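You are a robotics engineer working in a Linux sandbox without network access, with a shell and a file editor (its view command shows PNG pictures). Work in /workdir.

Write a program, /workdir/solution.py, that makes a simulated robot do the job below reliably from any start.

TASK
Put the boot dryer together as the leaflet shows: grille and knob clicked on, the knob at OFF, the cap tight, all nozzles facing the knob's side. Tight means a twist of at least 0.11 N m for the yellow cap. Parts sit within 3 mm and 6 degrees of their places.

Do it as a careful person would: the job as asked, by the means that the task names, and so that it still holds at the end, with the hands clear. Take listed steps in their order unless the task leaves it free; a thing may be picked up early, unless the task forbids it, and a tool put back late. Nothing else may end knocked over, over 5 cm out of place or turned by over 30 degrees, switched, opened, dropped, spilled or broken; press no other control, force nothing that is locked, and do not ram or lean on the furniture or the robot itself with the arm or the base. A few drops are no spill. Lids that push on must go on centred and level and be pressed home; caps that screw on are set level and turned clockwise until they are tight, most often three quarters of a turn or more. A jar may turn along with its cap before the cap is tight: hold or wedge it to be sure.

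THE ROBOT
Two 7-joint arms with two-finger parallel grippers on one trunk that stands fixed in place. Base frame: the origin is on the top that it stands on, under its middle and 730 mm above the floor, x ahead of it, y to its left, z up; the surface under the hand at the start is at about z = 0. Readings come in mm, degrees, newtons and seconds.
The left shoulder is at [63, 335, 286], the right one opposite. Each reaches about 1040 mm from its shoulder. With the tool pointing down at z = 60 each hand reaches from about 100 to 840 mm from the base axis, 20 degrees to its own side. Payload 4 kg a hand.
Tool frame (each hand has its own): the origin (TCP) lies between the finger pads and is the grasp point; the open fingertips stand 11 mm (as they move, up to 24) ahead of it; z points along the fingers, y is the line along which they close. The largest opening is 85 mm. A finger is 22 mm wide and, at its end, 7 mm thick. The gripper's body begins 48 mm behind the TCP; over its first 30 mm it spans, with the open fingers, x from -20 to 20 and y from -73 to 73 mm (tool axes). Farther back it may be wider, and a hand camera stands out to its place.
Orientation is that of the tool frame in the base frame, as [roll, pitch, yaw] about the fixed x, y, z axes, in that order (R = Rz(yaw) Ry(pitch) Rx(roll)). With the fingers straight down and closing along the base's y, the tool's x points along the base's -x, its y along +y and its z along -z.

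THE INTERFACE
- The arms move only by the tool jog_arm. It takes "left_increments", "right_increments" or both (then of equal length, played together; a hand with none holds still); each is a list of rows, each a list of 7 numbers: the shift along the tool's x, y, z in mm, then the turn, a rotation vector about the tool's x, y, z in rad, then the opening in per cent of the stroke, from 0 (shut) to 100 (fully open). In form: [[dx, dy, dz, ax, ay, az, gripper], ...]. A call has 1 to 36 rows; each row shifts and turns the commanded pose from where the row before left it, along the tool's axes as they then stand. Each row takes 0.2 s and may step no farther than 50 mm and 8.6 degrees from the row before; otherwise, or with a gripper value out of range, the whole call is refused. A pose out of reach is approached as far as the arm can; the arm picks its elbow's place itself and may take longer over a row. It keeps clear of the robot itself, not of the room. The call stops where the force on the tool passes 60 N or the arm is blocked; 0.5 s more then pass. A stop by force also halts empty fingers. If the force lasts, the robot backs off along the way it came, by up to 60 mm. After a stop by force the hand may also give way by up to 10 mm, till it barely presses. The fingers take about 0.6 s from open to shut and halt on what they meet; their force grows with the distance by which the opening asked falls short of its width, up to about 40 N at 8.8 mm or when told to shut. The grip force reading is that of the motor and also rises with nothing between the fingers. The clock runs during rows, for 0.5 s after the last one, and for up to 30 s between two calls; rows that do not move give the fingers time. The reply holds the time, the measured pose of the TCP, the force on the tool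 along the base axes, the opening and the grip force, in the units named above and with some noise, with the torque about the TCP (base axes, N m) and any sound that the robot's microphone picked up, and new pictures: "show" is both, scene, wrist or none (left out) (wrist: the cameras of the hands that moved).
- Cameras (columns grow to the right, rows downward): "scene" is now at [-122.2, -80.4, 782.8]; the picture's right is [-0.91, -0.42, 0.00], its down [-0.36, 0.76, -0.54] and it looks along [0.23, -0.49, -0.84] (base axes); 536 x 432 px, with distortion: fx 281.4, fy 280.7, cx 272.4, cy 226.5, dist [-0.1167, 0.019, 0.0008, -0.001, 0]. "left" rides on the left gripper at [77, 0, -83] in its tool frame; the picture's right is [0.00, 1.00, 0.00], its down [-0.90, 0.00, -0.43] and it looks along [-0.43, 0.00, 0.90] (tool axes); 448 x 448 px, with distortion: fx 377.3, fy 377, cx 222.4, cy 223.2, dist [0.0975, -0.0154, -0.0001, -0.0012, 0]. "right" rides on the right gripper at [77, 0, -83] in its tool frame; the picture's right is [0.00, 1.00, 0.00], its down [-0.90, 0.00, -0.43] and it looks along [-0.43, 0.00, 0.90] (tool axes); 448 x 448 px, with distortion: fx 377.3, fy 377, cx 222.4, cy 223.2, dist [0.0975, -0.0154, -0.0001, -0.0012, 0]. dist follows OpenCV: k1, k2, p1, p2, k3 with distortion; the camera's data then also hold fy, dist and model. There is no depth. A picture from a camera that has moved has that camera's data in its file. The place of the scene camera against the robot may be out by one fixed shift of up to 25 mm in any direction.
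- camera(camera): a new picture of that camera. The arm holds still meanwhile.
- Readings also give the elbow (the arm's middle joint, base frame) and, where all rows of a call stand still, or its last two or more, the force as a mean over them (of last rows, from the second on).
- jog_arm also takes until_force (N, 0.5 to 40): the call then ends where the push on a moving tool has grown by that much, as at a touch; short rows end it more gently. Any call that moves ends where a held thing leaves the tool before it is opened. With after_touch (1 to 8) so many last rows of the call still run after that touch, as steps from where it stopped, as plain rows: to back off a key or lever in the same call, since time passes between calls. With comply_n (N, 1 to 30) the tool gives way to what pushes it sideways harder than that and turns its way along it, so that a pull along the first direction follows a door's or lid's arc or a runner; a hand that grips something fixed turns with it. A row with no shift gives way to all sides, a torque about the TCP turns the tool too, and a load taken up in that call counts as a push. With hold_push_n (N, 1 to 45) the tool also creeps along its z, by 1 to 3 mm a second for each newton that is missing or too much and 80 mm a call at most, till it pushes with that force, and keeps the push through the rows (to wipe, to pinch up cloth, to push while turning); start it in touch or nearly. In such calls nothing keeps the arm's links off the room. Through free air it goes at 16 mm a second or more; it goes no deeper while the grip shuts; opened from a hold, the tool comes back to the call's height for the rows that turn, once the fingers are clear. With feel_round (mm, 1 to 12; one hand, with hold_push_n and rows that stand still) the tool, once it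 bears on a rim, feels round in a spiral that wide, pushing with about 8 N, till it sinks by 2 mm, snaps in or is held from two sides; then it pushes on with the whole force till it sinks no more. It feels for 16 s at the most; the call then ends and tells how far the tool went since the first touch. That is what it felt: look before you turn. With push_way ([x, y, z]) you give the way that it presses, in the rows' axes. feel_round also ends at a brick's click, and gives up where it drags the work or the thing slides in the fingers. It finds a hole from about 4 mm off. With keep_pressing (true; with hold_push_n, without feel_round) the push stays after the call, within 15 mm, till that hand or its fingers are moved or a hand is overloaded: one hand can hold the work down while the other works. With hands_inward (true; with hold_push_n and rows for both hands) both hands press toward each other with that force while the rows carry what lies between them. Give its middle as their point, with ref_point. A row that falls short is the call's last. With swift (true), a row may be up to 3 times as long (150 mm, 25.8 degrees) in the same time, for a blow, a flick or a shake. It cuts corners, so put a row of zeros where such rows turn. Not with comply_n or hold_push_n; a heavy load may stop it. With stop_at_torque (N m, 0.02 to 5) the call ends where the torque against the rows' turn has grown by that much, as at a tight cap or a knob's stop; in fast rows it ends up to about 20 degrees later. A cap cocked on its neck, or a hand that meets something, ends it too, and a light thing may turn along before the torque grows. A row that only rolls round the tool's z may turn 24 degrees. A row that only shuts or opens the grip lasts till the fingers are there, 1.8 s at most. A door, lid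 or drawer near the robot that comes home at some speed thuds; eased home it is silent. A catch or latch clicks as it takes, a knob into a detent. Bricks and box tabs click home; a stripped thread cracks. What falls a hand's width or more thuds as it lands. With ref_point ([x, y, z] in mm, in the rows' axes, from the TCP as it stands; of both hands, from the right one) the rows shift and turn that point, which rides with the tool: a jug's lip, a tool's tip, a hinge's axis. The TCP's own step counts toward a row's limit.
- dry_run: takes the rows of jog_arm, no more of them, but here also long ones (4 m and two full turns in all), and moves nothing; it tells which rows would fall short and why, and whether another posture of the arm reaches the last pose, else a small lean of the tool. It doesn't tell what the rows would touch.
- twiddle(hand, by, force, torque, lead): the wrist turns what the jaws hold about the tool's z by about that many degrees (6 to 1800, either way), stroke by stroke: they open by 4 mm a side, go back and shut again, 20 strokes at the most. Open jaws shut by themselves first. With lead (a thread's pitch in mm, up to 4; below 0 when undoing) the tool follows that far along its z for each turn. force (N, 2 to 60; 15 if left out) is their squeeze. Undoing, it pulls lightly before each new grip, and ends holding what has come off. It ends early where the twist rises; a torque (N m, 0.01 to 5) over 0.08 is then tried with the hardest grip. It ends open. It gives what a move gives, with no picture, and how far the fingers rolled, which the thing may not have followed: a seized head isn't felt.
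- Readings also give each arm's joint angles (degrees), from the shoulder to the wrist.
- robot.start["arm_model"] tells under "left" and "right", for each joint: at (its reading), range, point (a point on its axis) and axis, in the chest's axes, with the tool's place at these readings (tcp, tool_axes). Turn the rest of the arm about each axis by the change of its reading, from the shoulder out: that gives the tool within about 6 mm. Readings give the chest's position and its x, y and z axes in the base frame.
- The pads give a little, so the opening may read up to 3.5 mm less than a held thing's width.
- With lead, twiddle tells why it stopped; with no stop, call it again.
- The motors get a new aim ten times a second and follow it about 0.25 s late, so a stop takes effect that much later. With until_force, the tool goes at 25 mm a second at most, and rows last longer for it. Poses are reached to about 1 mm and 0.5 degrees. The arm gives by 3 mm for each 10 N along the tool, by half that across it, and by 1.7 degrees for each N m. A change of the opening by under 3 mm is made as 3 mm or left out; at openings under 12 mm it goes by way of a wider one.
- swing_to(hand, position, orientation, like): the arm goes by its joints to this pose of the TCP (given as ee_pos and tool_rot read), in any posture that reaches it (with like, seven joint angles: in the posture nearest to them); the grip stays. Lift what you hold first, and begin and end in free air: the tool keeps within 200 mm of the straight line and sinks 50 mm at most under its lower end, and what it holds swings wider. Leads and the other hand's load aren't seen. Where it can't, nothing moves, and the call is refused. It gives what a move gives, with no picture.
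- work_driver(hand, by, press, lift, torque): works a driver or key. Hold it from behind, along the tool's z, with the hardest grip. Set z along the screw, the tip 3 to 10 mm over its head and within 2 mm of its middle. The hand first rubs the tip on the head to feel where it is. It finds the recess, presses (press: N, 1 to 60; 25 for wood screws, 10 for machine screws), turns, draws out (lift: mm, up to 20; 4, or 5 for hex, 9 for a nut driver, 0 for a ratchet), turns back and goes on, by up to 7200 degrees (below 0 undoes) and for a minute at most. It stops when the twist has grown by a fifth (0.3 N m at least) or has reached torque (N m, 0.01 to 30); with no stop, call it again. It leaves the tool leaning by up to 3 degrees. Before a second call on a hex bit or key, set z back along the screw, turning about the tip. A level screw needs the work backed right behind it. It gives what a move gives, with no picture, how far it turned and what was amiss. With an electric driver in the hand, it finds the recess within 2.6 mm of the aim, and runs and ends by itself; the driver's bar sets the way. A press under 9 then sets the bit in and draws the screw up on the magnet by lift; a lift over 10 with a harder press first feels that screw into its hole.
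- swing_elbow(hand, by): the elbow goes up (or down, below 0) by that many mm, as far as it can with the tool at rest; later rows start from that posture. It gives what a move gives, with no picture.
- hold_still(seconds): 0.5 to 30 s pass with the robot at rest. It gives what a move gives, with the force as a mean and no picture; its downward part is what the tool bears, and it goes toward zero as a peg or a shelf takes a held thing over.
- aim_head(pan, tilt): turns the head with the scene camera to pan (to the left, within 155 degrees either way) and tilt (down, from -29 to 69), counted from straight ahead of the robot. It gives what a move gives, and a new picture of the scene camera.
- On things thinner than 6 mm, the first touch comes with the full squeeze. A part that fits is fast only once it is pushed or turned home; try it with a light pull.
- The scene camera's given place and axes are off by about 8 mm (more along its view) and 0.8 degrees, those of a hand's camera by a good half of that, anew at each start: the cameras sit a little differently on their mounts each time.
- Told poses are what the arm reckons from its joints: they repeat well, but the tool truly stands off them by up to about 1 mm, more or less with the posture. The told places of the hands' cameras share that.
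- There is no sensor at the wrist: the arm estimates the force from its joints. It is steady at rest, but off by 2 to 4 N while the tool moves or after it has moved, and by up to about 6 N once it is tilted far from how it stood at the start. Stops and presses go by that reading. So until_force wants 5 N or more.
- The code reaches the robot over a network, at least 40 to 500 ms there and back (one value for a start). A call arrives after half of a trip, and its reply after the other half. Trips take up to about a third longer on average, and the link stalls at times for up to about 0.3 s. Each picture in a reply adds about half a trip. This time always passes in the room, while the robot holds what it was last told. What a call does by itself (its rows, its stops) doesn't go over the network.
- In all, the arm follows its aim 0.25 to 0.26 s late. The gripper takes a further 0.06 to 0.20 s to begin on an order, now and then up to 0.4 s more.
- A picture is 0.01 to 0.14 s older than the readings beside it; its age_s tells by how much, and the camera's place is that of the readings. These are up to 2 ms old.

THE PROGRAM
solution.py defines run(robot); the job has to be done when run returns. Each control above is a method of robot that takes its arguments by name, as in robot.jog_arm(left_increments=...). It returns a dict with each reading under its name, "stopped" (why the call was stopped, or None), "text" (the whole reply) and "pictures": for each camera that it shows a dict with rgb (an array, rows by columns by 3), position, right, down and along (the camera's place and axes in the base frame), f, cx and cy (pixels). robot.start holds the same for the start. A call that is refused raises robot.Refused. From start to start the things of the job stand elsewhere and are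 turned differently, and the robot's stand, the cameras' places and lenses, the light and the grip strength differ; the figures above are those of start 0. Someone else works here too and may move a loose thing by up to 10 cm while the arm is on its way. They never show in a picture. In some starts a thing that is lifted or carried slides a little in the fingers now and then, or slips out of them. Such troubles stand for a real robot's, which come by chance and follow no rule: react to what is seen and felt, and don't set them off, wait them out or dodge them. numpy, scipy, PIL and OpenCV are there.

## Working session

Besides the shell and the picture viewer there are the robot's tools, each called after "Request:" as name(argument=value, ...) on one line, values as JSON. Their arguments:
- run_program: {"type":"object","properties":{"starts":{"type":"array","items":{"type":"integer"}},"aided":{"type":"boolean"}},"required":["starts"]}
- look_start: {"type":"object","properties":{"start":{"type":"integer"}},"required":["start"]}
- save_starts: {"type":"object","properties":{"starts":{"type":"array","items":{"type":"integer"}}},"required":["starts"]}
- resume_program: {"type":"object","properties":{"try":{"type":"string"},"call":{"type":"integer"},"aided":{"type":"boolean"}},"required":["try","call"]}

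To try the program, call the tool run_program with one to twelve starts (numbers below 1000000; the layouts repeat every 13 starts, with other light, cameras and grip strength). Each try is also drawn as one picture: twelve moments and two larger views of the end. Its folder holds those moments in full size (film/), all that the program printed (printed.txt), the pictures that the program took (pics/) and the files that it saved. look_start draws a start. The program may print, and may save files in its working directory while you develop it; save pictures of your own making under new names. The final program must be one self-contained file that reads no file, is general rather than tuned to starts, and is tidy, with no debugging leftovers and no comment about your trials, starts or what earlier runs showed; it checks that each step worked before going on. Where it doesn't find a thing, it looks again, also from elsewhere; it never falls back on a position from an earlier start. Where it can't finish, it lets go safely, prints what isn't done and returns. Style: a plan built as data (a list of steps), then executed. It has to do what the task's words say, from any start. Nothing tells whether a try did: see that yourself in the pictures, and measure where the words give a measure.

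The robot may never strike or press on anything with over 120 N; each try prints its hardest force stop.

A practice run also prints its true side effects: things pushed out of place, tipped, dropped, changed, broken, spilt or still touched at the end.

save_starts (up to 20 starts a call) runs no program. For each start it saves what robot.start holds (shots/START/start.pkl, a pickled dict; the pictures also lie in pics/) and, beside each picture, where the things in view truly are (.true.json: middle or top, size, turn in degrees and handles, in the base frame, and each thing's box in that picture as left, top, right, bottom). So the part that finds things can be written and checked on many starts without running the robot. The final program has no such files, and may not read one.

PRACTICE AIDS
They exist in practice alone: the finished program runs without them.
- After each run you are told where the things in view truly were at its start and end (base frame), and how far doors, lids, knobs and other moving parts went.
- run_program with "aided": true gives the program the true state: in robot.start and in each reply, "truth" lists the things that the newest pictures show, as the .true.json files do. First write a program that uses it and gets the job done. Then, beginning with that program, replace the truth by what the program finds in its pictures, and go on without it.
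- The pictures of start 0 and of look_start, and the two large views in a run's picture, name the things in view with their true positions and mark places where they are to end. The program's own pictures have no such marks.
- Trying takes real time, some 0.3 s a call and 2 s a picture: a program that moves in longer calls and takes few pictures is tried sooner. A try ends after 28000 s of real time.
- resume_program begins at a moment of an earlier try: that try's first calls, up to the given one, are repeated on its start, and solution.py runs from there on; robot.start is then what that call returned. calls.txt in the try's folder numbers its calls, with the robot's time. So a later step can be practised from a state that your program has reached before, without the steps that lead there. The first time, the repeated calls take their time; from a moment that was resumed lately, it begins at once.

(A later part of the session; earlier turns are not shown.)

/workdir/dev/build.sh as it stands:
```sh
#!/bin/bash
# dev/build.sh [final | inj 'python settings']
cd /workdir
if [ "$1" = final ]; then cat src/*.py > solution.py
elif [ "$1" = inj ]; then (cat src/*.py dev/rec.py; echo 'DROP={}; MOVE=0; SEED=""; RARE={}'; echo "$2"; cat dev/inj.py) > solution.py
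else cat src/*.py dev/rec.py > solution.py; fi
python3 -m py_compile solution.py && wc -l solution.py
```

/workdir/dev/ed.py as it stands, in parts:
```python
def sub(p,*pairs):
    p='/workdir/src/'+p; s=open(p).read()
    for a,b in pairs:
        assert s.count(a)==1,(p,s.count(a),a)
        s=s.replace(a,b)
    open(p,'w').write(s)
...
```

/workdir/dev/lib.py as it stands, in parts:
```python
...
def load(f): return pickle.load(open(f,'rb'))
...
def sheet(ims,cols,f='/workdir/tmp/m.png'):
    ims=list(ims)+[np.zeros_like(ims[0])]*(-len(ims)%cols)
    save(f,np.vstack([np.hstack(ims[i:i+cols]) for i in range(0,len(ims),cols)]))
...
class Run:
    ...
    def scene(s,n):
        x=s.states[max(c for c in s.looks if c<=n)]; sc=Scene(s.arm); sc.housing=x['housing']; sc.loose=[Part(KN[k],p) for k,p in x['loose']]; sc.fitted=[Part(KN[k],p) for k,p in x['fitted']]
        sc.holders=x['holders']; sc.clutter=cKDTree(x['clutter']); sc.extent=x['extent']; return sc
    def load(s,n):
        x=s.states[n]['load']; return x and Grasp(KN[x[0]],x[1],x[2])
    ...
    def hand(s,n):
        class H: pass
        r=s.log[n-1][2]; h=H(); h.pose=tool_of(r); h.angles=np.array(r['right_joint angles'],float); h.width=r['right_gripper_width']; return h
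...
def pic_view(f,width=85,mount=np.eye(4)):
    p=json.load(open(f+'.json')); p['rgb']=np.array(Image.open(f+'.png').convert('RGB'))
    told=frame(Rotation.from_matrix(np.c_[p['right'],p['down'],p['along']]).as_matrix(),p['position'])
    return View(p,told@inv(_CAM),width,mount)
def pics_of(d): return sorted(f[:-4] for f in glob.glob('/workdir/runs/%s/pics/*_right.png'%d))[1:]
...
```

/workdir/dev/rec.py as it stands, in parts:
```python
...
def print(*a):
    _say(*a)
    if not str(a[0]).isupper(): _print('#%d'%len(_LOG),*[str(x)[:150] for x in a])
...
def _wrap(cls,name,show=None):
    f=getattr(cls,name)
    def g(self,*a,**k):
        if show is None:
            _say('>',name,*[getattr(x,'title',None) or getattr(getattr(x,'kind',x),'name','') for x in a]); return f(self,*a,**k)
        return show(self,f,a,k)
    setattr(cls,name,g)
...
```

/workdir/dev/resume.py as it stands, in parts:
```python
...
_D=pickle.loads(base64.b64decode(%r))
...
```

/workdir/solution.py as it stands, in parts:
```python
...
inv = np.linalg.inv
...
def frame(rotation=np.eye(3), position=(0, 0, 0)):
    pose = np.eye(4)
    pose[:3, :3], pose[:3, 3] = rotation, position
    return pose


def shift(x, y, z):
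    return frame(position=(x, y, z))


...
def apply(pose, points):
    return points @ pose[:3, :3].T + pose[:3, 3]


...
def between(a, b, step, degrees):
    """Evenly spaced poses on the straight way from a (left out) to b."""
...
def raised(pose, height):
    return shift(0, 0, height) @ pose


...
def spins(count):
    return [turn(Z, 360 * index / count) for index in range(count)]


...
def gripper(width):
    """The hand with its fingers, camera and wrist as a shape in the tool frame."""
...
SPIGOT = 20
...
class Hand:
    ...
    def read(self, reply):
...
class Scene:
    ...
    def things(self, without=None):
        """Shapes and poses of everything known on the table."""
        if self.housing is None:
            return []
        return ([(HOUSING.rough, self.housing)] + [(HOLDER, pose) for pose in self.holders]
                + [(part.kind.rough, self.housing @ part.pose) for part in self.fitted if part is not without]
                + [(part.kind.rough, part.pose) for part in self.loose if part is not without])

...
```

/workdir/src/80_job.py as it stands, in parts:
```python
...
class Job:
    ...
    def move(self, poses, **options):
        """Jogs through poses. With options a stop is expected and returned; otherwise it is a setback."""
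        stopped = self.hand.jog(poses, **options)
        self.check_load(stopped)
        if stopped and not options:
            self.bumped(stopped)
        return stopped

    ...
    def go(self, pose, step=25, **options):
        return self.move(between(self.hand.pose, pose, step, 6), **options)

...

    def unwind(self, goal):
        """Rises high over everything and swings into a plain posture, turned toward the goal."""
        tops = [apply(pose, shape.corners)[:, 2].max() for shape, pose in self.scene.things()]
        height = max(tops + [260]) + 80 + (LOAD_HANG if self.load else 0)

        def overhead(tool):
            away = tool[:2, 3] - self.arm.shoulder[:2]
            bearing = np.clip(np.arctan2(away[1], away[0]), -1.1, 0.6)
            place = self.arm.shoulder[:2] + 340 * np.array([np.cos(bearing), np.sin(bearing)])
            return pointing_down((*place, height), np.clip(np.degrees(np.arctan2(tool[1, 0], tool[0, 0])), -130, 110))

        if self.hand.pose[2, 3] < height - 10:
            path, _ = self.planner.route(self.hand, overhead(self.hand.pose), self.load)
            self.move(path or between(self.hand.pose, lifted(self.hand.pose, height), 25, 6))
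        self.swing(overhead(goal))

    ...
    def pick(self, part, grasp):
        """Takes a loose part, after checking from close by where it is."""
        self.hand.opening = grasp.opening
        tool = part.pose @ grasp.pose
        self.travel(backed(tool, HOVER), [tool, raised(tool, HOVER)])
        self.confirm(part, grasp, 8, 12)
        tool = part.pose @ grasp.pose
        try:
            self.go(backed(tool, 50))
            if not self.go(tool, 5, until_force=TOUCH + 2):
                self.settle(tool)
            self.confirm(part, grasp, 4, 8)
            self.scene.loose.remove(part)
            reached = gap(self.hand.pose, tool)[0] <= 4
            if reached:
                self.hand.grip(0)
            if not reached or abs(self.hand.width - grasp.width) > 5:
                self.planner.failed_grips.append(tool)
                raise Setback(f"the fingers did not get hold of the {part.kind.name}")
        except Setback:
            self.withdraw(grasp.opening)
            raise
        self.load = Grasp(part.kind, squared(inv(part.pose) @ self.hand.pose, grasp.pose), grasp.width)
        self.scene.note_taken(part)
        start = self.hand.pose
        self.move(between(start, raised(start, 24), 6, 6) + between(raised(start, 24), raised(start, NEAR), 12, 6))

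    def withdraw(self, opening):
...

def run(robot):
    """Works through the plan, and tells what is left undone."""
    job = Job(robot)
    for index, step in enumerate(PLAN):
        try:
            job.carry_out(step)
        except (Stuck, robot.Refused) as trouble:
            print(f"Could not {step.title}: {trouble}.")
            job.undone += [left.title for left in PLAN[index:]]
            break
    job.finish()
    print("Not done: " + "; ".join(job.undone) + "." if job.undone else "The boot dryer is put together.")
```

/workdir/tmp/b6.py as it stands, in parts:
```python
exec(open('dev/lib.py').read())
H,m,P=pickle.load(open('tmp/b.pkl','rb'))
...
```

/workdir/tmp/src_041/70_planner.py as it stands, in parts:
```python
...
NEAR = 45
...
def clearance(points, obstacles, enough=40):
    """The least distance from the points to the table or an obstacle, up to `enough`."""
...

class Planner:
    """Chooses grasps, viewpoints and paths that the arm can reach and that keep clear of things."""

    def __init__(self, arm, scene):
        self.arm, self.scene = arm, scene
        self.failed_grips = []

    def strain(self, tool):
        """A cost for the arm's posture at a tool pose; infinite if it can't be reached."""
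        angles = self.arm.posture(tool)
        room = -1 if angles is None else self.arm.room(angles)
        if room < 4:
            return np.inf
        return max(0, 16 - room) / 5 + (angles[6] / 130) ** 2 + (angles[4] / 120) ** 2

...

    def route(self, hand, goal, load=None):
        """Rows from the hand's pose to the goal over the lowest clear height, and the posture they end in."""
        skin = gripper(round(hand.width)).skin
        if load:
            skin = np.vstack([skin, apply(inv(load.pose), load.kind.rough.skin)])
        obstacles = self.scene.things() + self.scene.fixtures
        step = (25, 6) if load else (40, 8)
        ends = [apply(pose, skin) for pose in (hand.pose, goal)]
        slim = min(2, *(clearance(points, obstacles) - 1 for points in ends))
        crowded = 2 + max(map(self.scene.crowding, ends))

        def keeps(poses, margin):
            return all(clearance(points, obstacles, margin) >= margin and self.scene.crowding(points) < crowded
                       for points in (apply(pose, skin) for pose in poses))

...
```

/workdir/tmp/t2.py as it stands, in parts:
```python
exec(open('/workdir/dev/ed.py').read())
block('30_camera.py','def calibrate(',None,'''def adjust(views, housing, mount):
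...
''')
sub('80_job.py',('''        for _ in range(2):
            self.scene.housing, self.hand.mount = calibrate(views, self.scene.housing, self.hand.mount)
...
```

```bash
cd /workdir && cat runs/043_start56/notes.txt | cut -c1-200
```

```text
#0 t=0 > carry_out plug a boot nozzle onto column 1
#1 t=706 > pick boot nozzle boot nozzle
#3 t=711    locate True 0.58 [230.5, -353.3, 4.8, 0.0, 0.0, 6.3] d [22.9  0.7]
#3 t=711 Trying again to plug a boot nozzle onto column 1: the boot nozzle was not where it had been seen.
#3 t=711 > search boot nozzle
#4 t=713 > look_around 
#10 t=725    found boot nozzle [205.2, -356.6, 10.7, -1.5, 15.2, 5.2] 0.89
#10 t=725 > pick boot nozzle boot nozzle
#12 t=752    locate True 0.95 [204.4, -355.8, 11.7, -0.7, 16.3, 5.4] d [1.5 1.4]
#18 t=759    locate True 0.78 [202.8, -354.9, 11.8, -0.4, 17.1, 5.2] d [1.8 1. ]
#20 t=763 > put  
#25 t=772    load boot nozzle 0.05->0.78 [-5.7, 0.2, -14.3, 0.1, 6.0, -0.1]
#25 t=772    housing [2.2, 0.3, -0.0, -0.0, 0.0, 0.0]
#25 t=772    support [-0.2, 0.1, -0.0, -0.0, 0.0, 0.0]
#29 t=776    load boot nozzle 0.57->0.76 [0.1, -0.4, -0.0, 0.0, -0.1, 0.1]
#29 t=776    housing [-0.2, -0.1, 0.0, 0.0, -0.0, -0.0]
#33 t=782 jog_arm z 301.9 row 9: the force on the tool changed by as much as was asked 
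#34 t=800 jog_arm z 282.5 row 6: it sank and bears again, or is held from two sides 
#37 t=804 SEATED boot nozzle 1.0 [ 0.3 -0.1 -0.7] 0.5
#37 t=804 > carry_out plug a boot nozzle onto column 4
#37 t=804 > pick boot nozzle boot nozzle
#39 t=809    locate True 0.78 [195.8, -220.0, 4.7, -0.0, -0.0, 5.6] d [1.3 0. ]
#45 t=816    locate True 0.69 [195.7, -219.5, 5.4, -0.0, 0.0, 5.2] d [0.8 0.4]
#47 t=820 > put  
#52 t=828    load boot nozzle 0.50->0.76 [0.2, 0.7, 0.4, 0.2, 0.6, -0.2]
#52 t=828    housing [0.0, -0.1, -0.0, 0.0, 0.0, 0.5]
#52 t=828    support [-0.1, -0.4, 0.0, -0.0, 0.0, 0.4]
#56 t=833    load boot nozzle 0.66->0.71 [-0.3, 0.1, -0.3, -0.0, 0.0, -0.2]
#56 t=833    housing [0.2, -0.0, -0.0, 0.0, -0.0, -0.1]
#56 t=833    support [-0.6, 0.1, -0.0, -0.0, 0.0, 0.4]
#60 t=840 jog_arm z 268.1 row 16: the force on the tool changed by as much as was asked 
#63 t=843 SEATED boot nozzle 1.0 [-1.8 -1.   0.1] 1.4
#63 t=843 > unwind 
#65 t=847 The boot dryer is put together.
```

```bash
cd /workdir && cat > tmp/e.py <<'E'
exec(open('dev/ed.py').read())
sub('70_planner.py',
('''    def route(self, hand, goal, load=None):
        """Rows from the hand's pose to the goal over the lowest clear height, and the posture they end in."""
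        skin = gripper(round(hand.width)).skin
        if load:
            skin = np.vstack([skin, apply(inv(load.pose), load.kind.rough.skin)])
        obstacles = self.scene.things() + self.scene.fixtures
''','''    def way_out(self, hand, load):
        """A pose beside the hand's from which the way straight up is clear; None if nothing overhangs the hand."""
        skin, obstacles = moving_skin(hand, load), self.scene.things() + self.scene.fixtures

        def room(first, last):
            return min(clearance(apply(pose, skin), obstacles, 8) for pose in between(first, last, 6, 6))

        slim = min(1, room(hand.pose, hand.pose) - 1)
        if room(hand.pose, raised(hand.pose, 120)) >= slim:
            return None
        beside = [shift(*length * spin[:3, 0]) @ hand.pose for length in (10, 20, 30, 45) for spin in spins(12)]
        beside = [pose for pose in beside if self.strain(pose) < np.inf and room(hand.pose, pose) >= slim]
        return max([hand.pose] + beside, key=lambda pose: room(pose, raised(pose, 120)))

    def route(self, hand, goal, load=None):
        """Rows from the hand's pose to the goal over the lowest clear height, and the posture they end in."""
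        skin, obstacles = moving_skin(hand, load), self.scene.things() + self.scene.fixtures
'''),
('''class Planner:
''','''def moving_skin(hand, load):
    """Points on the hand and on what it holds, in the tool frame."""
    skin = gripper(round(hand.width)).skin
    return np.vstack([skin, apply(inv(load.pose), load.kind.rough.skin)]) if load else skin


class Planner:
'''))
sub('80_job.py',
('''        if self.hand.pose[2, 3] < height - 10:
            path, _ =''','''        if self.hand.pose[2, 3] < height - 10:
            self.sidestep()
            path, _ ='''),
('''    def unwind(self, goal):
''','''    def sidestep(self):
        """Moves out from under anything that overhangs the hand or its load."""
        pose = self.planner.way_out(self.hand, self.load)
        if pose is not None:
            self.go(pose, 8)

    def unwind(self, goal):
'''),
('''        start = self.hand.pose
        self.move(between(start, raised(start, 24), 6, 6) + between(raised(start, 24), raised(start, NEAR), 12, 6))
''','''        self.go(raised(self.hand.pose, SPIGOT + 4), 6)
        self.sidestep()
        self.go(raised(self.hand.pose, NEAR - SPIGOT - 4), 12)
'''))
E
python3 tmp/e.py; grep -n "Job,_n" dev/rec.py; python3 - <<'E'
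s=open('/workdir/dev/rec.py').read()
if '_wo' not in s:
    s=s.replace("def run(robot):","""def _wo(self,f,a,k):
    r=f(self,*a,**k)
    if r is not None: print('sidestep',np.round(r[:3,3]-a[0].pose[:3,3],1))
    return r
_wrap(Planner,'way_out',_wo)
def run(robot):""")
    open('/workdir/dev/rec.py','w').write(s)
E
python3 dev/resume.py 042_start56 117 "set the cap" 0 0 5; cat >> solution.py <<'E'
_D['st']['loose']=[(k,shift(277.45,-347.6,0) if k=='cap' else p) for k,p in _D['st']['loose']]
E
```

```text
41:for _n in('carry_out','pick','put','set_aside','search','unwind','look_around','survey','grip_in_place'): _wrap(Job,_n)
2039 solution.py
```

Request:
resume_program(try="041_start56", call=120)

```text
start 56: the program ran to its end; ended at 402 s after 70 calls; force stops 0; side effects: none; picture: runs/044_start56/film.png
truly, at the start (base frame, mm): fan housing middle [212.0, -582.0, 38.0], turned 100.0 degrees; air duct middle [270.0, -961.0, 51.0], turned 108.0 degrees; air duct middle [194.0, -985.0, 51.0], turned 108.0 degrees; air duct middle [248.0, -892.0, 51.0], turned 108.0 degrees; air duct middle [172.0, -917.0, 51.0], turned 108.0 degrees; air duct middle [226.0, -824.0, 51.0], turned 108.0 degrees; air duct middle [150.0, -848.0, 51.0], turned 108.0 degrees; orange boot nozzle middle [230.0, -354.0, 56.0], turned 95.0 degrees; blue shoe nozzle middle [200.0, -288.0, 59.0], turned 95.0 degrees; orange boot nozzle middle [217.0, -218.0, 56.0], turned 95.0 degrees; blue shoe nozzle middle [188.0, -153.0, 59.0], turned 95.0 degrees; white filter middle [383.0, -936.0, 8.0], turned 120.0 degrees; green scent capsule middle [368.0, -390.0, 21.0], turned 94.0 degrees; blue grille middle [389.0, -795.0, 12.0], turned 65.0 degrees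; yellow cap middle [309.0, -267.0, 13.0], turned 60.0 degrees; timer knob middle [295.0, -171.0, 9.0], turned 161.0 degrees
truly, at the end (base frame, mm): fan housing middle [212.0, -582.0, 38.0], turned 100.0 degrees; air duct middle [270.0, -961.0, 51.0], turned 108.0 degrees; air duct middle [194.0, -985.0, 51.0], turned 108.0 degrees; air duct middle [248.0, -892.0, 51.0], turned 108.0 degrees; air duct middle [172.0, -917.0, 51.0], turned 108.0 degrees; air duct middle [226.0, -824.0, 51.0], turned 108.0 degrees; air duct middle [150.0, -848.0, 51.0], turned 108.0 degrees; orange boot nozzle middle [230.0, -354.0, 56.0], turned 95.0 degrees; blue shoe nozzle middle [200.0, -288.0, 59.0], turned 95.0 degrees; orange boot nozzle middle [217.0, -218.0, 56.0], turned 95.0 degrees; blue shoe nozzle middle [188.0, -153.0, 59.0], turned 95.0 degrees; blue grille middle [265.0, -664.0, 71.0], turned 100.0 degrees; yellow cap middle [247.0, -561.0, 78.0], turned 7.0 degrees; timer knob middle [232.0, -472.0, 75.0], turned 100.0 degrees; red side board middle [390.0, 70.0, 43.0], turned 90.0 degrees; red side board middle [336.0, 70.0, 43.0], turned 90.0 degrees
#11 sidestep [20.  0.  0.]
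#70 The boot dryer is put together.
cpu 6 MB 115
```

```bash
cd /workdir && dev/build.sh final; for s in 60 62 63; do cat runs/041_start$s/printed.txt; ls runs/041_start$s/pics | grep right.png | sed -n '12,48p' | sed 's/_right.png//' | tr '\n' ' '; echo; done; cat > tmp/b7.py <<'E'
exec(open('dev/lib.py').read())
ims=[]
for s in (60,62,63):
    F=pics_of('041_start%d'%s)
    T=[pic_view(f).tool for f in F[:60]]
    # first picture after the calibration that was taken from look-around height following a low one
    k=next(i for i in range(12,58) if T[i][2,3]>215 and T[i+1][2,3]>215 and T[i-1][2,3]<150)
    for i in (k-2,k-1,k,k+1,k+2):
        im=np.array(Image.open(F[i]+'.png').convert('RGB')); cv2.putText(im,'%d %s'%(s,F[i][-9:-6]),(5,20),0,.7,(255,0,255),2); ims.append(cv2.resize(im,None,fx=.7,fy=.7,interpolation=cv2.INTER_AREA))
sheet(ims,5)
E
python3 tmp/b7.py
```

```text
1963 solution.py
Trying again to set the knob on the shaft: the knob was not where it had been seen.
The boot dryer is put together.
037 044 050 054 063 068 075 081 085 098 105 113 115 122 125 132 140 144 153 155 167 169 176 181 183 186 188 195 200 204 213 217 224 228 232 240 242 
Trying again to set the knob on the shaft: the knob was not where it had been seen.
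The boot dryer is put together.
038 046 054 059 065 070 076 085 089 100 106 114 119 127 129 136 143 146 153 156 167 169 176 181 183 185 190 197 203 207 216 220 227 232 236 244 246 
Trying again to set the grille over the filter: the grille was not where it had been seen.
The boot dryer is put together.
035 042 051 056 064 067 074 080 082 085 088 094 103 107 111 122 129 137 141 147 149 156 164 168 177 179 191 195 202 209 214 224 228 235 239 243 251 
```

View /workdir/tmp/m.png

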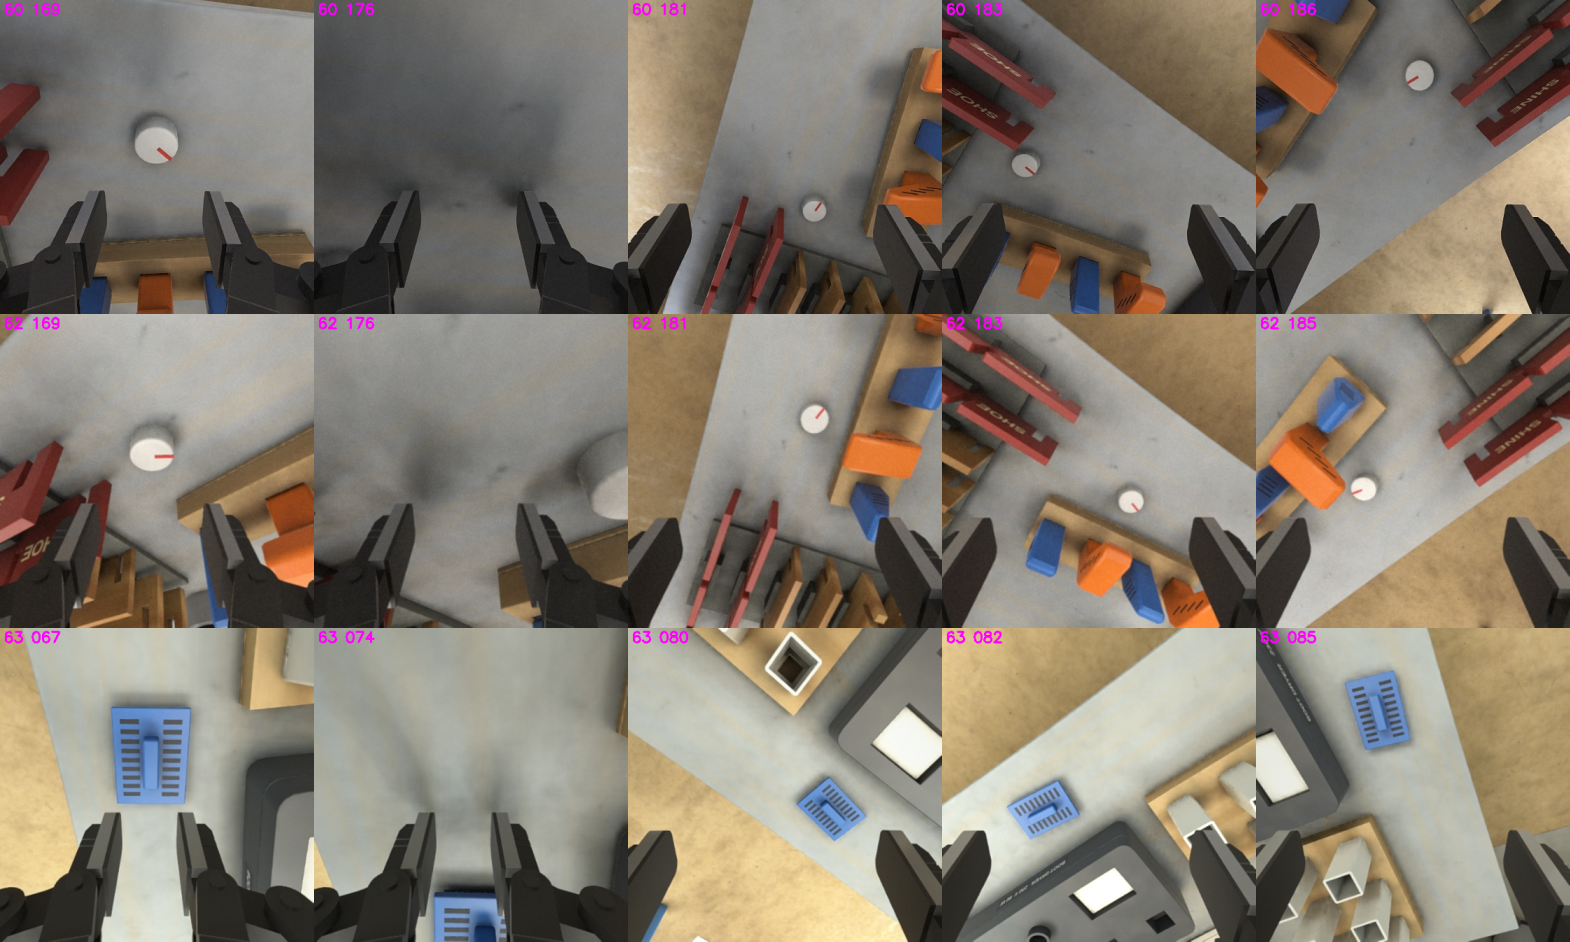

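```bash
cd /workdir; awk 'length>120{print FILENAME": "FNR}' solution.py; python3 -m pyflakes solution.py 2>&1 | head; cp solution.py tmp/sol_045.py; rm -rf tmp/src_045; cp -r src tmp/src_045
```

```text
python3.13: No module named pyflakes
```

Request:
run_program(starts=[65,66,67,68,69,70,71])

```text
start 65: the program ran to its end; ended at 849 s after 445 calls; force stops 0; side effects: none; picture: runs/045_start65/film.png
truly, at the start (base frame, mm): fan housing middle [219.0, -591.0, 38.0], turned 109.0 degrees; air duct middle [281.0, -1003.0, 51.0], turned 88.0 degrees; air duct middle [202.0, -1001.0, 51.0], turned 88.0 degrees; air duct middle [284.0, -931.0, 51.0], turned 88.0 degrees; air duct middle [204.0, -929.0, 51.0], turned 88.0 degrees; air duct middle [286.0, -860.0, 51.0], turned 88.0 degrees; air duct middle [206.0, -857.0, 51.0], turned 88.0 degrees; orange boot nozzle middle [191.0, -306.0, 56.0], turned 85.0 degrees; blue shoe nozzle middle [175.0, -236.0, 59.0], turned 85.0 degrees; orange boot nozzle middle [204.0, -170.0, 56.0], turned 85.0 degrees; blue shoe nozzle middle [187.0, -100.0, 59.0], turned 85.0 degrees; white filter middle [402.0, -954.0, 8.0], turned 96.0 degrees; green scent capsule middle [409.0, -394.0, 21.0], turned 61.0 degrees; blue grille middle [387.0, -856.0, 12.0], turned 97.0 degrees; yellow cap middle [286.0, -351.0, 13.0], turned 116.0 degrees; timer knob middle [293.0, -214.0, 9.0], turned 169.0 degrees
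truly, at the end (base frame, mm): fan housing middle [219.0, -591.0, 38.0], turned 109.0 degrees; air duct middle [218.0, -725.0, 160.0], turned 108.0 degrees; air duct middle [136.0, -489.0, 160.0], turned 109.0 degrees; air duct middle [218.0, -725.0, 90.0], turned 109.0 degrees; air duct middle [191.0, -649.0, 90.0], turned 109.0 degrees; air duct middle [162.0, -564.0, 90.0], turned 109.0 degrees; air duct middle [136.0, -488.0, 90.0], turned 109.0 degrees; orange boot nozzle middle [240.0, -718.0, 235.0], turned 108.0 degrees; blue shoe nozzle middle [191.0, -649.0, 168.0], turned 109.0 degrees; orange boot nozzle middle [158.0, -481.0, 235.0], turned 109.0 degrees; blue shoe nozzle middle [162.0, -564.0, 168.0], turned 109.0 degrees; blue grille middle [284.0, -664.0, 71.0], turned 109.0 degrees; yellow cap middle [250.0, -565.0, 78.0], turned 61.0 degrees; timer knob middle [220.0, -480.0, 75.0], turned 109.0 degrees; red side board middle [390.0, 70.0, 43.0], turned 90.0 degrees; red side board middle [336.0, 70.0, 43.0], turned 90.0 degrees
The boot dryer is put together.

start 66: the program ran to its end; ended at 841 s after 468 calls; force stops 0; side effects: none; picture: runs/045_start66/film.png
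truly, at the start (base frame, mm): fan housing middle [212.0, -505.0, 38.0], turned 87.0 degrees; air duct middle [230.0, -875.0, 51.0], turned 95.0 degrees; air duct middle [151.0, -882.0, 51.0], turned 95.0 degrees; air duct middle [224.0, -803.0, 51.0], turned 95.0 degrees; air duct middle [144.0, -810.0, 51.0], turned 95.0 degrees; air duct middle [217.0, -731.0, 51.0], turned 95.0 degrees; air duct middle [137.0, -738.0, 51.0], turned 95.0 degrees; orange boot nozzle middle [208.0, -216.0, 56.0], turned 109.0 degrees; blue shoe nozzle middle [165.0, -159.0, 59.0], turned 109.0 degrees; orange boot nozzle middle [164.0, -88.0, 56.0], turned 109.0 degrees; blue shoe nozzle middle [120.0, -31.0, 59.0], turned 109.0 degrees; white filter middle [336.0, -796.0, 8.0], turned 74.0 degrees; green scent capsule middle [420.0, -315.0, 21.0], turned 116.0 degrees; blue grille middle [385.0, -686.0, 12.0], turned 74.0 degrees; yellow cap middle [275.0, -136.0, 13.0], turned 80.0 degrees; timer knob middle [353.0, -100.0, 9.0], turned 129.0 degrees
truly, at the end (base frame, mm): fan housing middle [213.0, -506.0, 38.0], turned 87.0 degrees; air duct middle [176.0, -378.0, 160.0], turned 87.0 degrees; air duct middle [161.0, -628.0, 160.0], turned 86.0 degrees; air duct middle [166.0, -548.0, 90.0], turned 87.0 degrees; air duct middle [161.0, -628.0, 90.0], turned 86.0 degrees; air duct middle [176.0, -378.0, 90.0], turned 177.0 degrees; air duct middle [171.0, -458.0, 90.0], turned 87.0 degrees; orange boot nozzle middle [183.0, -629.0, 235.0], turned 86.0 degrees; orange boot nozzle middle [198.0, -380.0, 235.0], turned 87.0 degrees; blue shoe nozzle middle [172.0, -458.0, 168.0], turned 87.0 degrees; blue grille middle [246.0, -598.0, 71.0], turned 87.0 degrees; yellow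 cap middle [252.0, -493.0, 78.0], turned -11.0 degrees; timer knob middle [258.0, -403.0, 75.0], turned 87.0 degrees; red side board middle [390.0, 170.0, 43.0], turned 90.0 degrees; red side board middle [336.0, 170.0, 43.0], turned 90.0 degrees; divider middle [282.0, 170.0, 43.0], turned 90.0 degrees
Trying again to set the knob on the shaft: the knob was not where it had been seen.
The boot dryer is put together.

start 67: the program ran to its end; ended at 836 s after 439 calls; force stops 0; side effects: none; picture: runs/045_start67/film.png
truly, at the start (base frame, mm): fan housing middle [213.0, -571.0, 38.0], turned 86.0 degrees; air duct middle [285.0, -939.0, 51.0], turned 107.0 degrees; air duct middle [209.0, -962.0, 51.0], turned 107.0 degrees; air duct middle [264.0, -870.0, 51.0], turned 107.0 degrees; air duct middle [188.0, -893.0, 51.0], turned 107.0 degrees; air duct middle [244.0, -801.0, 51.0], turned 107.0 degrees; air duct middle [167.0, -824.0, 51.0], turned 107.0 degrees; orange boot nozzle middle [227.0, -356.0, 56.0], turned 97.0 degrees; blue shoe nozzle middle [195.0, -291.0, 59.0], turned 97.0 degrees; orange boot nozzle middle [209.0, -221.0, 56.0], turned 97.0 degrees; blue shoe nozzle middle [178.0, -156.0, 59.0], turned 97.0 degrees; white filter middle [377.0, -871.0, 8.0], turned 84.0 degrees; green scent capsule middle [422.0, -453.0, 21.0], turned 102.0 degrees; blue grille middle [378.0, -775.0, 12.0], turned 84.0 degrees; yellow cap middle [332.0, -325.0, 13.0], turned 99.0 degrees; timer knob middle [366.0, -200.0, 9.0], turned 167.0 degrees
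truly, at the end (base frame, mm): fan housing middle [213.0, -572.0, 38.0], turned 86.0 degrees; air duct middle [178.0, -444.0, 160.0], turned 176.0 degrees; air duct middle [158.0, -693.0, 160.0], turned 176.0 degrees; air duct middle [164.0, -613.0, 90.0], turned 86.0 degrees; air duct middle [158.0, -692.0, 90.0], turned 86.0 degrees; air duct middle [177.0, -444.0, 90.0], turned 176.0 degrees; air duct middle [171.0, -524.0, 90.0], turned 86.0 degrees; orange boot nozzle middle [180.0, -694.0, 235.0], turned 86.0 degrees; orange boot nozzle middle [201.0, -446.0, 235.0], turned 86.0 degrees; blue shoe nozzle middle [172.0, -524.0, 168.0], turned 86.0 degrees; blue grille middle [244.0, -664.0, 71.0], turned 86.0 degrees; yellow cap middle [252.0, -559.0, 78.0], turned 51.0 degrees; timer knob middle [258.0, -470.0, 75.0], turned 85.0 degrees; red side board middle [390.0, 70.0, 43.0], turned 90.0 degrees; red side board middle [336.0, 70.0, 43.0], turned 90.0 degrees; divider middle [282.0, 70.0, 43.0], turned 90.0 degrees
The boot dryer is put together.

start 68: the program ran to its end; ended at 945 s after 483 calls; force stops 0; side effects: none; picture: runs/045_start68/film.png
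truly, at the start (base frame, mm): fan housing middle [214.0, -599.0, 38.0], turned 75.0 degrees; air duct middle [236.0, -994.0, 51.0], turned 91.0 degrees; air duct middle [156.0, -995.0, 51.0], turned 91.0 degrees; air duct middle [236.0, -922.0, 51.0], turned 91.0 degrees; air duct middle [156.0, -923.0, 51.0], turned 91.0 degrees; air duct middle [235.0, -850.0, 51.0], turned 91.0 degrees; air duct middle [155.0, -851.0, 51.0], turned 91.0 degrees; orange boot nozzle middle [190.0, -335.0, 56.0], turned 74.0 degrees; blue shoe nozzle middle [187.0, -263.0, 59.0], turned 74.0 degrees; orange boot nozzle middle [228.0, -204.0, 56.0], turned 74.0 degrees; blue shoe nozzle middle [224.0, -132.0, 59.0], turned 74.0 degrees; white filter middle [370.0, -988.0, 8.0], turned 102.0 degrees; green scent capsule middle [322.0, -326.0, 21.0], turned 112.0 degrees; blue grille middle [346.0, -848.0, 12.0], turned 89.0 degrees; yellow cap middle [382.0, -247.0, 13.0], turned 96.0 degrees; timer knob middle [340.0, -187.0, 9.0], turned 116.0 degrees
truly, at the end (base frame, mm): fan housing middle [213.0, -600.0, 38.0], turned 75.0 degrees; air duct middle [202.0, -468.0, 160.0], turned 75.0 degrees; air duct middle [138.0, -709.0, 160.0], turned 75.0 degrees; air duct middle [138.0, -709.0, 90.0], turned 75.0 degrees; air duct middle [159.0, -632.0, 90.0], turned 75.0 degrees; air duct middle [202.0, -467.0, 90.0], turned 165.0 degrees; air duct middle [181.0, -545.0, 90.0], turned 75.0 degrees; orange boot nozzle middle [160.0, -715.0, 235.0], turned 75.0 degrees; blue shoe nozzle middle [159.0, -631.0, 168.0], turned 75.0 degrees; orange boot nozzle middle [224.0, -474.0, 235.0], turned 75.0 degrees; blue shoe nozzle middle [181.0, -546.0, 168.0], turned 75.0 degrees;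 blue grille middle [227.0, -697.0, 71.0], turned 75.0 degrees; yellow cap middle [254.0, -595.0, 78.0], turned 21.0 degrees; timer knob middle [277.0, -508.0, 75.0], turned 75.0 degrees; red side board middle [390.0, 70.0, 43.0], turned 90.0 degrees; red side board middle [336.0, 70.0, 43.0], turned 90.0 degrees
Trying again to lay the filter in the recess: the filter slipped out of the fingers.
Trying again to put the capsule in the neck: the capsule was not where it had been seen.
The boot dryer is put together.

start 69: the program ran to its end; ended at 775 s after 437 calls; force stops 0; side effects: none; picture: runs/045_start69/film.png
truly, at the start (base frame, mm): fan housing middle [212.0, -582.0, 38.0], turned 100.0 degrees; air duct middle [270.0, -961.0, 51.0], turned 108.0 degrees; air duct middle [194.0, -985.0, 51.0], turned 108.0 degrees; air duct middle [248.0, -892.0, 51.0], turned 108.0 degrees; air duct middle [172.0, -917.0, 51.0], turned 108.0 degrees; air duct middle [226.0, -824.0, 51.0], turned 108.0 degrees; air duct middle [150.0, -848.0, 51.0], turned 108.0 degrees; orange boot nozzle middle [230.0, -354.0, 56.0], turned 95.0 degrees; blue shoe nozzle middle [200.0, -288.0, 59.0], turned 95.0 degrees; orange boot nozzle middle [217.0, -218.0, 56.0], turned 95.0 degrees; blue shoe nozzle middle [188.0, -153.0, 59.0], turned 95.0 degrees; green scent capsule middle [368.0, -390.0, 21.0], turned 94.0 degrees; blue grille middle [389.0, -795.0, 12.0], turned 65.0 degrees; yellow cap middle [309.0, -267.0, 13.0], turned 60.0 degrees; timer knob middle [295.0, -171.0, 9.0], turned 161.0 degrees; red side board middle [390.0, 70.0, 43.0], turned 90.0 degrees
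truly, at the end (base frame, mm): fan housing middle [212.0, -581.0, 38.0], turned 100.0 degrees; air duct middle [147.0, -466.0, 160.0], turned 10.0 degrees; air duct middle [189.0, -713.0, 160.0], turned 100.0 degrees; air duct middle [176.0, -633.0, 90.0], turned 101.0 degrees; air duct middle [190.0, -712.0, 90.0], turned 100.0 degrees; air duct middle [147.0, -466.0, 90.0], turned 100.0 degrees; air duct middle [160.0, -544.0, 90.0], turned 100.0 degrees; orange boot nozzle middle [212.0, -709.0, 235.0], turned 100.0 degrees; blue shoe nozzle middle [175.0, -633.0, 168.0], turned 101.0 degrees; orange boot nozzle middle [169.0, -462.0, 235.0], turned 100.0 degrees; blue shoe nozzle middle [160.0, -545.0, 168.0], turned 100.0 degrees; blue grille middle [265.0, -663.0, 71.0], turned 100.0 degrees; yellow cap middle [247.0, -560.0, 78.0], turned -3.0 degrees; timer knob middle [231.0, -471.0, 75.0], turned 101.0 degrees; red side board middle [390.0, 70.0, 43.0], turned 90.0 degrees; red side board middle [336.0, 70.0, 43.0], turned 90.0 degrees
The boot dryer is put together.

start 70: the program ran to its end; ended at 818 s after 445 calls; force stops 0; side effects: none; picture: runs/045_start70/film.png
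truly, at the start (base frame, mm): fan housing middle [194.0, -614.0, 38.0], turned 92.0 degrees; air duct middle [267.0, -998.0, 51.0], turned 95.0 degrees; air duct middle [261.0, -926.0, 51.0], turned 95.0 degrees; air duct middle [181.0, -933.0, 51.0], turned 95.0 degrees; air duct middle [255.0, -854.0, 51.0], turned 95.0 degrees; air duct middle [175.0, -861.0, 51.0], turned 95.0 degrees; orange boot nozzle middle [212.0, -368.0, 56.0], turned 96.0 degrees; blue shoe nozzle middle [182.0, -303.0, 59.0], turned 96.0 degrees; orange boot nozzle middle [197.0, -233.0, 56.0], turned 96.0 degrees; blue shoe nozzle middle [167.0, -168.0, 59.0], turned 96.0 degrees; green scent capsule middle [325.0, -415.0, 21.0], turned 117.0 degrees; blue grille middle [400.0, -748.0, 12.0], turned 87.0 degrees; yellow cap middle [301.0, -288.0, 13.0], turned 94.0 degrees; timer knob middle [351.0, -172.0, 9.0], turned 147.0 degrees; leaflet middle [-103.0, -804.0, 133.0], turned 95.0 degrees; red side board middle [390.0, 70.0, 43.0], turned 90.0 degrees
truly, at the end (base frame, mm): fan housing middle [194.0, -614.0, 38.0], turned 92.0 degrees; air duct middle [152.0, -739.0, 160.0], turned 91.0 degrees; air duct middle [145.0, -490.0, 160.0], turned 92.0 degrees; air duct middle [152.0, -740.0, 90.0], turned 92.0 degrees; air duct middle [150.0, -660.0, 90.0], turned 91.0 degrees; air duct middle [147.0, -570.0, 90.0], turned 92.0 degrees; air duct middle [145.0, -490.0, 90.0], turned 91.0 degrees; orange boot nozzle middle [174.0, -739.0, 235.0], turned 91.0 degrees; blue shoe nozzle middle [151.0, -659.0, 168.0], turned 91.0 degrees; orange boot nozzle middle [168.0, -489.0, 235.0], turned 92.0 degrees; blue shoe nozzle middle [147.0, -570.0, 168.0], turned 92.0 degrees;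 blue grille middle [234.0, -703.0, 71.0], turned 92.0 degrees; yellow cap middle [231.0, -598.0, 78.0], turned 23.0 degrees; timer knob middle [229.0, -508.0, 75.0], turned 92.0 degrees; red side board middle [390.0, 70.0, 43.0], turned 90.0 degrees; red side board middle [336.0, 70.0, 43.0], turned 90.0 degrees
The boot dryer is put together.

start 71: the program ran to its end; ended at 871 s after 438 calls; force stops 0; side effects: none; picture: runs/045_start71/film.png
truly, at the start (base frame, mm): fan housing middle [196.0, -613.0, 38.0], turned 95.0 degrees; air duct middle [186.0, -1009.0, 51.0], turned 90.0 degrees; air duct middle [106.0, -1009.0, 51.0], turned 90.0 degrees; air duct middle [185.0, -937.0, 51.0], turned 90.0 degrees; air duct middle [105.0, -937.0, 51.0], turned 90.0 degrees; air duct middle [185.0, -865.0, 51.0], turned 90.0 degrees; air duct middle [105.0, -865.0, 51.0], turned 90.0 degrees; orange boot nozzle middle [194.0, -341.0, 56.0], turned 65.0 degrees; blue shoe nozzle middle [202.0, -269.0, 59.0], turned 65.0 degrees; orange boot nozzle middle [252.0, -218.0, 56.0], turned 65.0 degrees; blue shoe nozzle middle [260.0, -147.0, 59.0], turned 65.0 degrees; white filter middle [306.0, -884.0, 8.0], turned 103.0 degrees; green scent capsule middle [373.0, -353.0, 21.0], turned 66.0 degrees; blue grille middle [402.0, -759.0, 12.0], turned 91.0 degrees; yellow cap middle [359.0, -244.0, 13.0], turned 118.0 degrees; timer knob middle [396.0, -168.0, 9.0], turned 125.0 degrees
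truly, at the end (base frame, mm): fan housing middle [195.0, -613.0, 38.0], turned 94.0 degrees; air duct middle [160.0, -741.0, 160.0], turned 94.0 degrees; air duct middle [141.0, -492.0, 160.0], turned 94.0 degrees; air duct middle [153.0, -661.0, 90.0], turned 94.0 degrees; air duct middle [160.0, -741.0, 90.0], turned 94.0 degrees; air duct middle [147.0, -571.0, 90.0], turned 94.0 degrees; air duct middle [141.0, -492.0, 90.0], turned 94.0 degrees; orange boot nozzle middle [182.0, -740.0, 235.0], turned 94.0 degrees; blue shoe nozzle middle [153.0, -661.0, 168.0], turned 94.0 degrees; orange boot nozzle middle [164.0, -490.0, 235.0], turned 94.0 degrees; blue shoe nozzle middle [147.0, -571.0, 168.0], turned 94.0 degrees; blue grille middle [240.0, -700.0, 71.0], turned 94.0 degrees; yellow cap middle [232.0, -595.0, 78.0], turned 50.0 degrees; timer knob middle [225.0, -505.0, 75.0], turned 94.0 degrees; red side board middle [390.0, 70.0, 43.0], turned 90.0 degrees; red side board middle [336.0, 70.0, 43.0], turned 90.0 degrees
The boot dryer is put together.
```

```bash
cd /workdir && cat > tmp/b8.py <<'E'
exec(open('dev/lib.py').read())
ims=[]
def add(f,t):
    im=np.array(Image.open(f+'.png').convert('RGB')); cv2.putText(im,t,(5,20),0,.7,(255,0,255),2); ims.append(cv2.resize(im,None,fx=.7,fy=.7,interpolation=cv2.INTER_AREA))
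for s in (66,67):
    F=pics_of('045_start%d'%s)
    for i in (-18,-16,-11,-6,-3,-1): add(F[i],'%d %s'%(s,F[i][-9:-6]))
F=pics_of('045_start68')
for i in range(10,22): add(F[i],'68 %s'%F[i][-9:-6])
sheet(ims,6)
E
python3 tmp/b8.py
```

```text
(no output)
```

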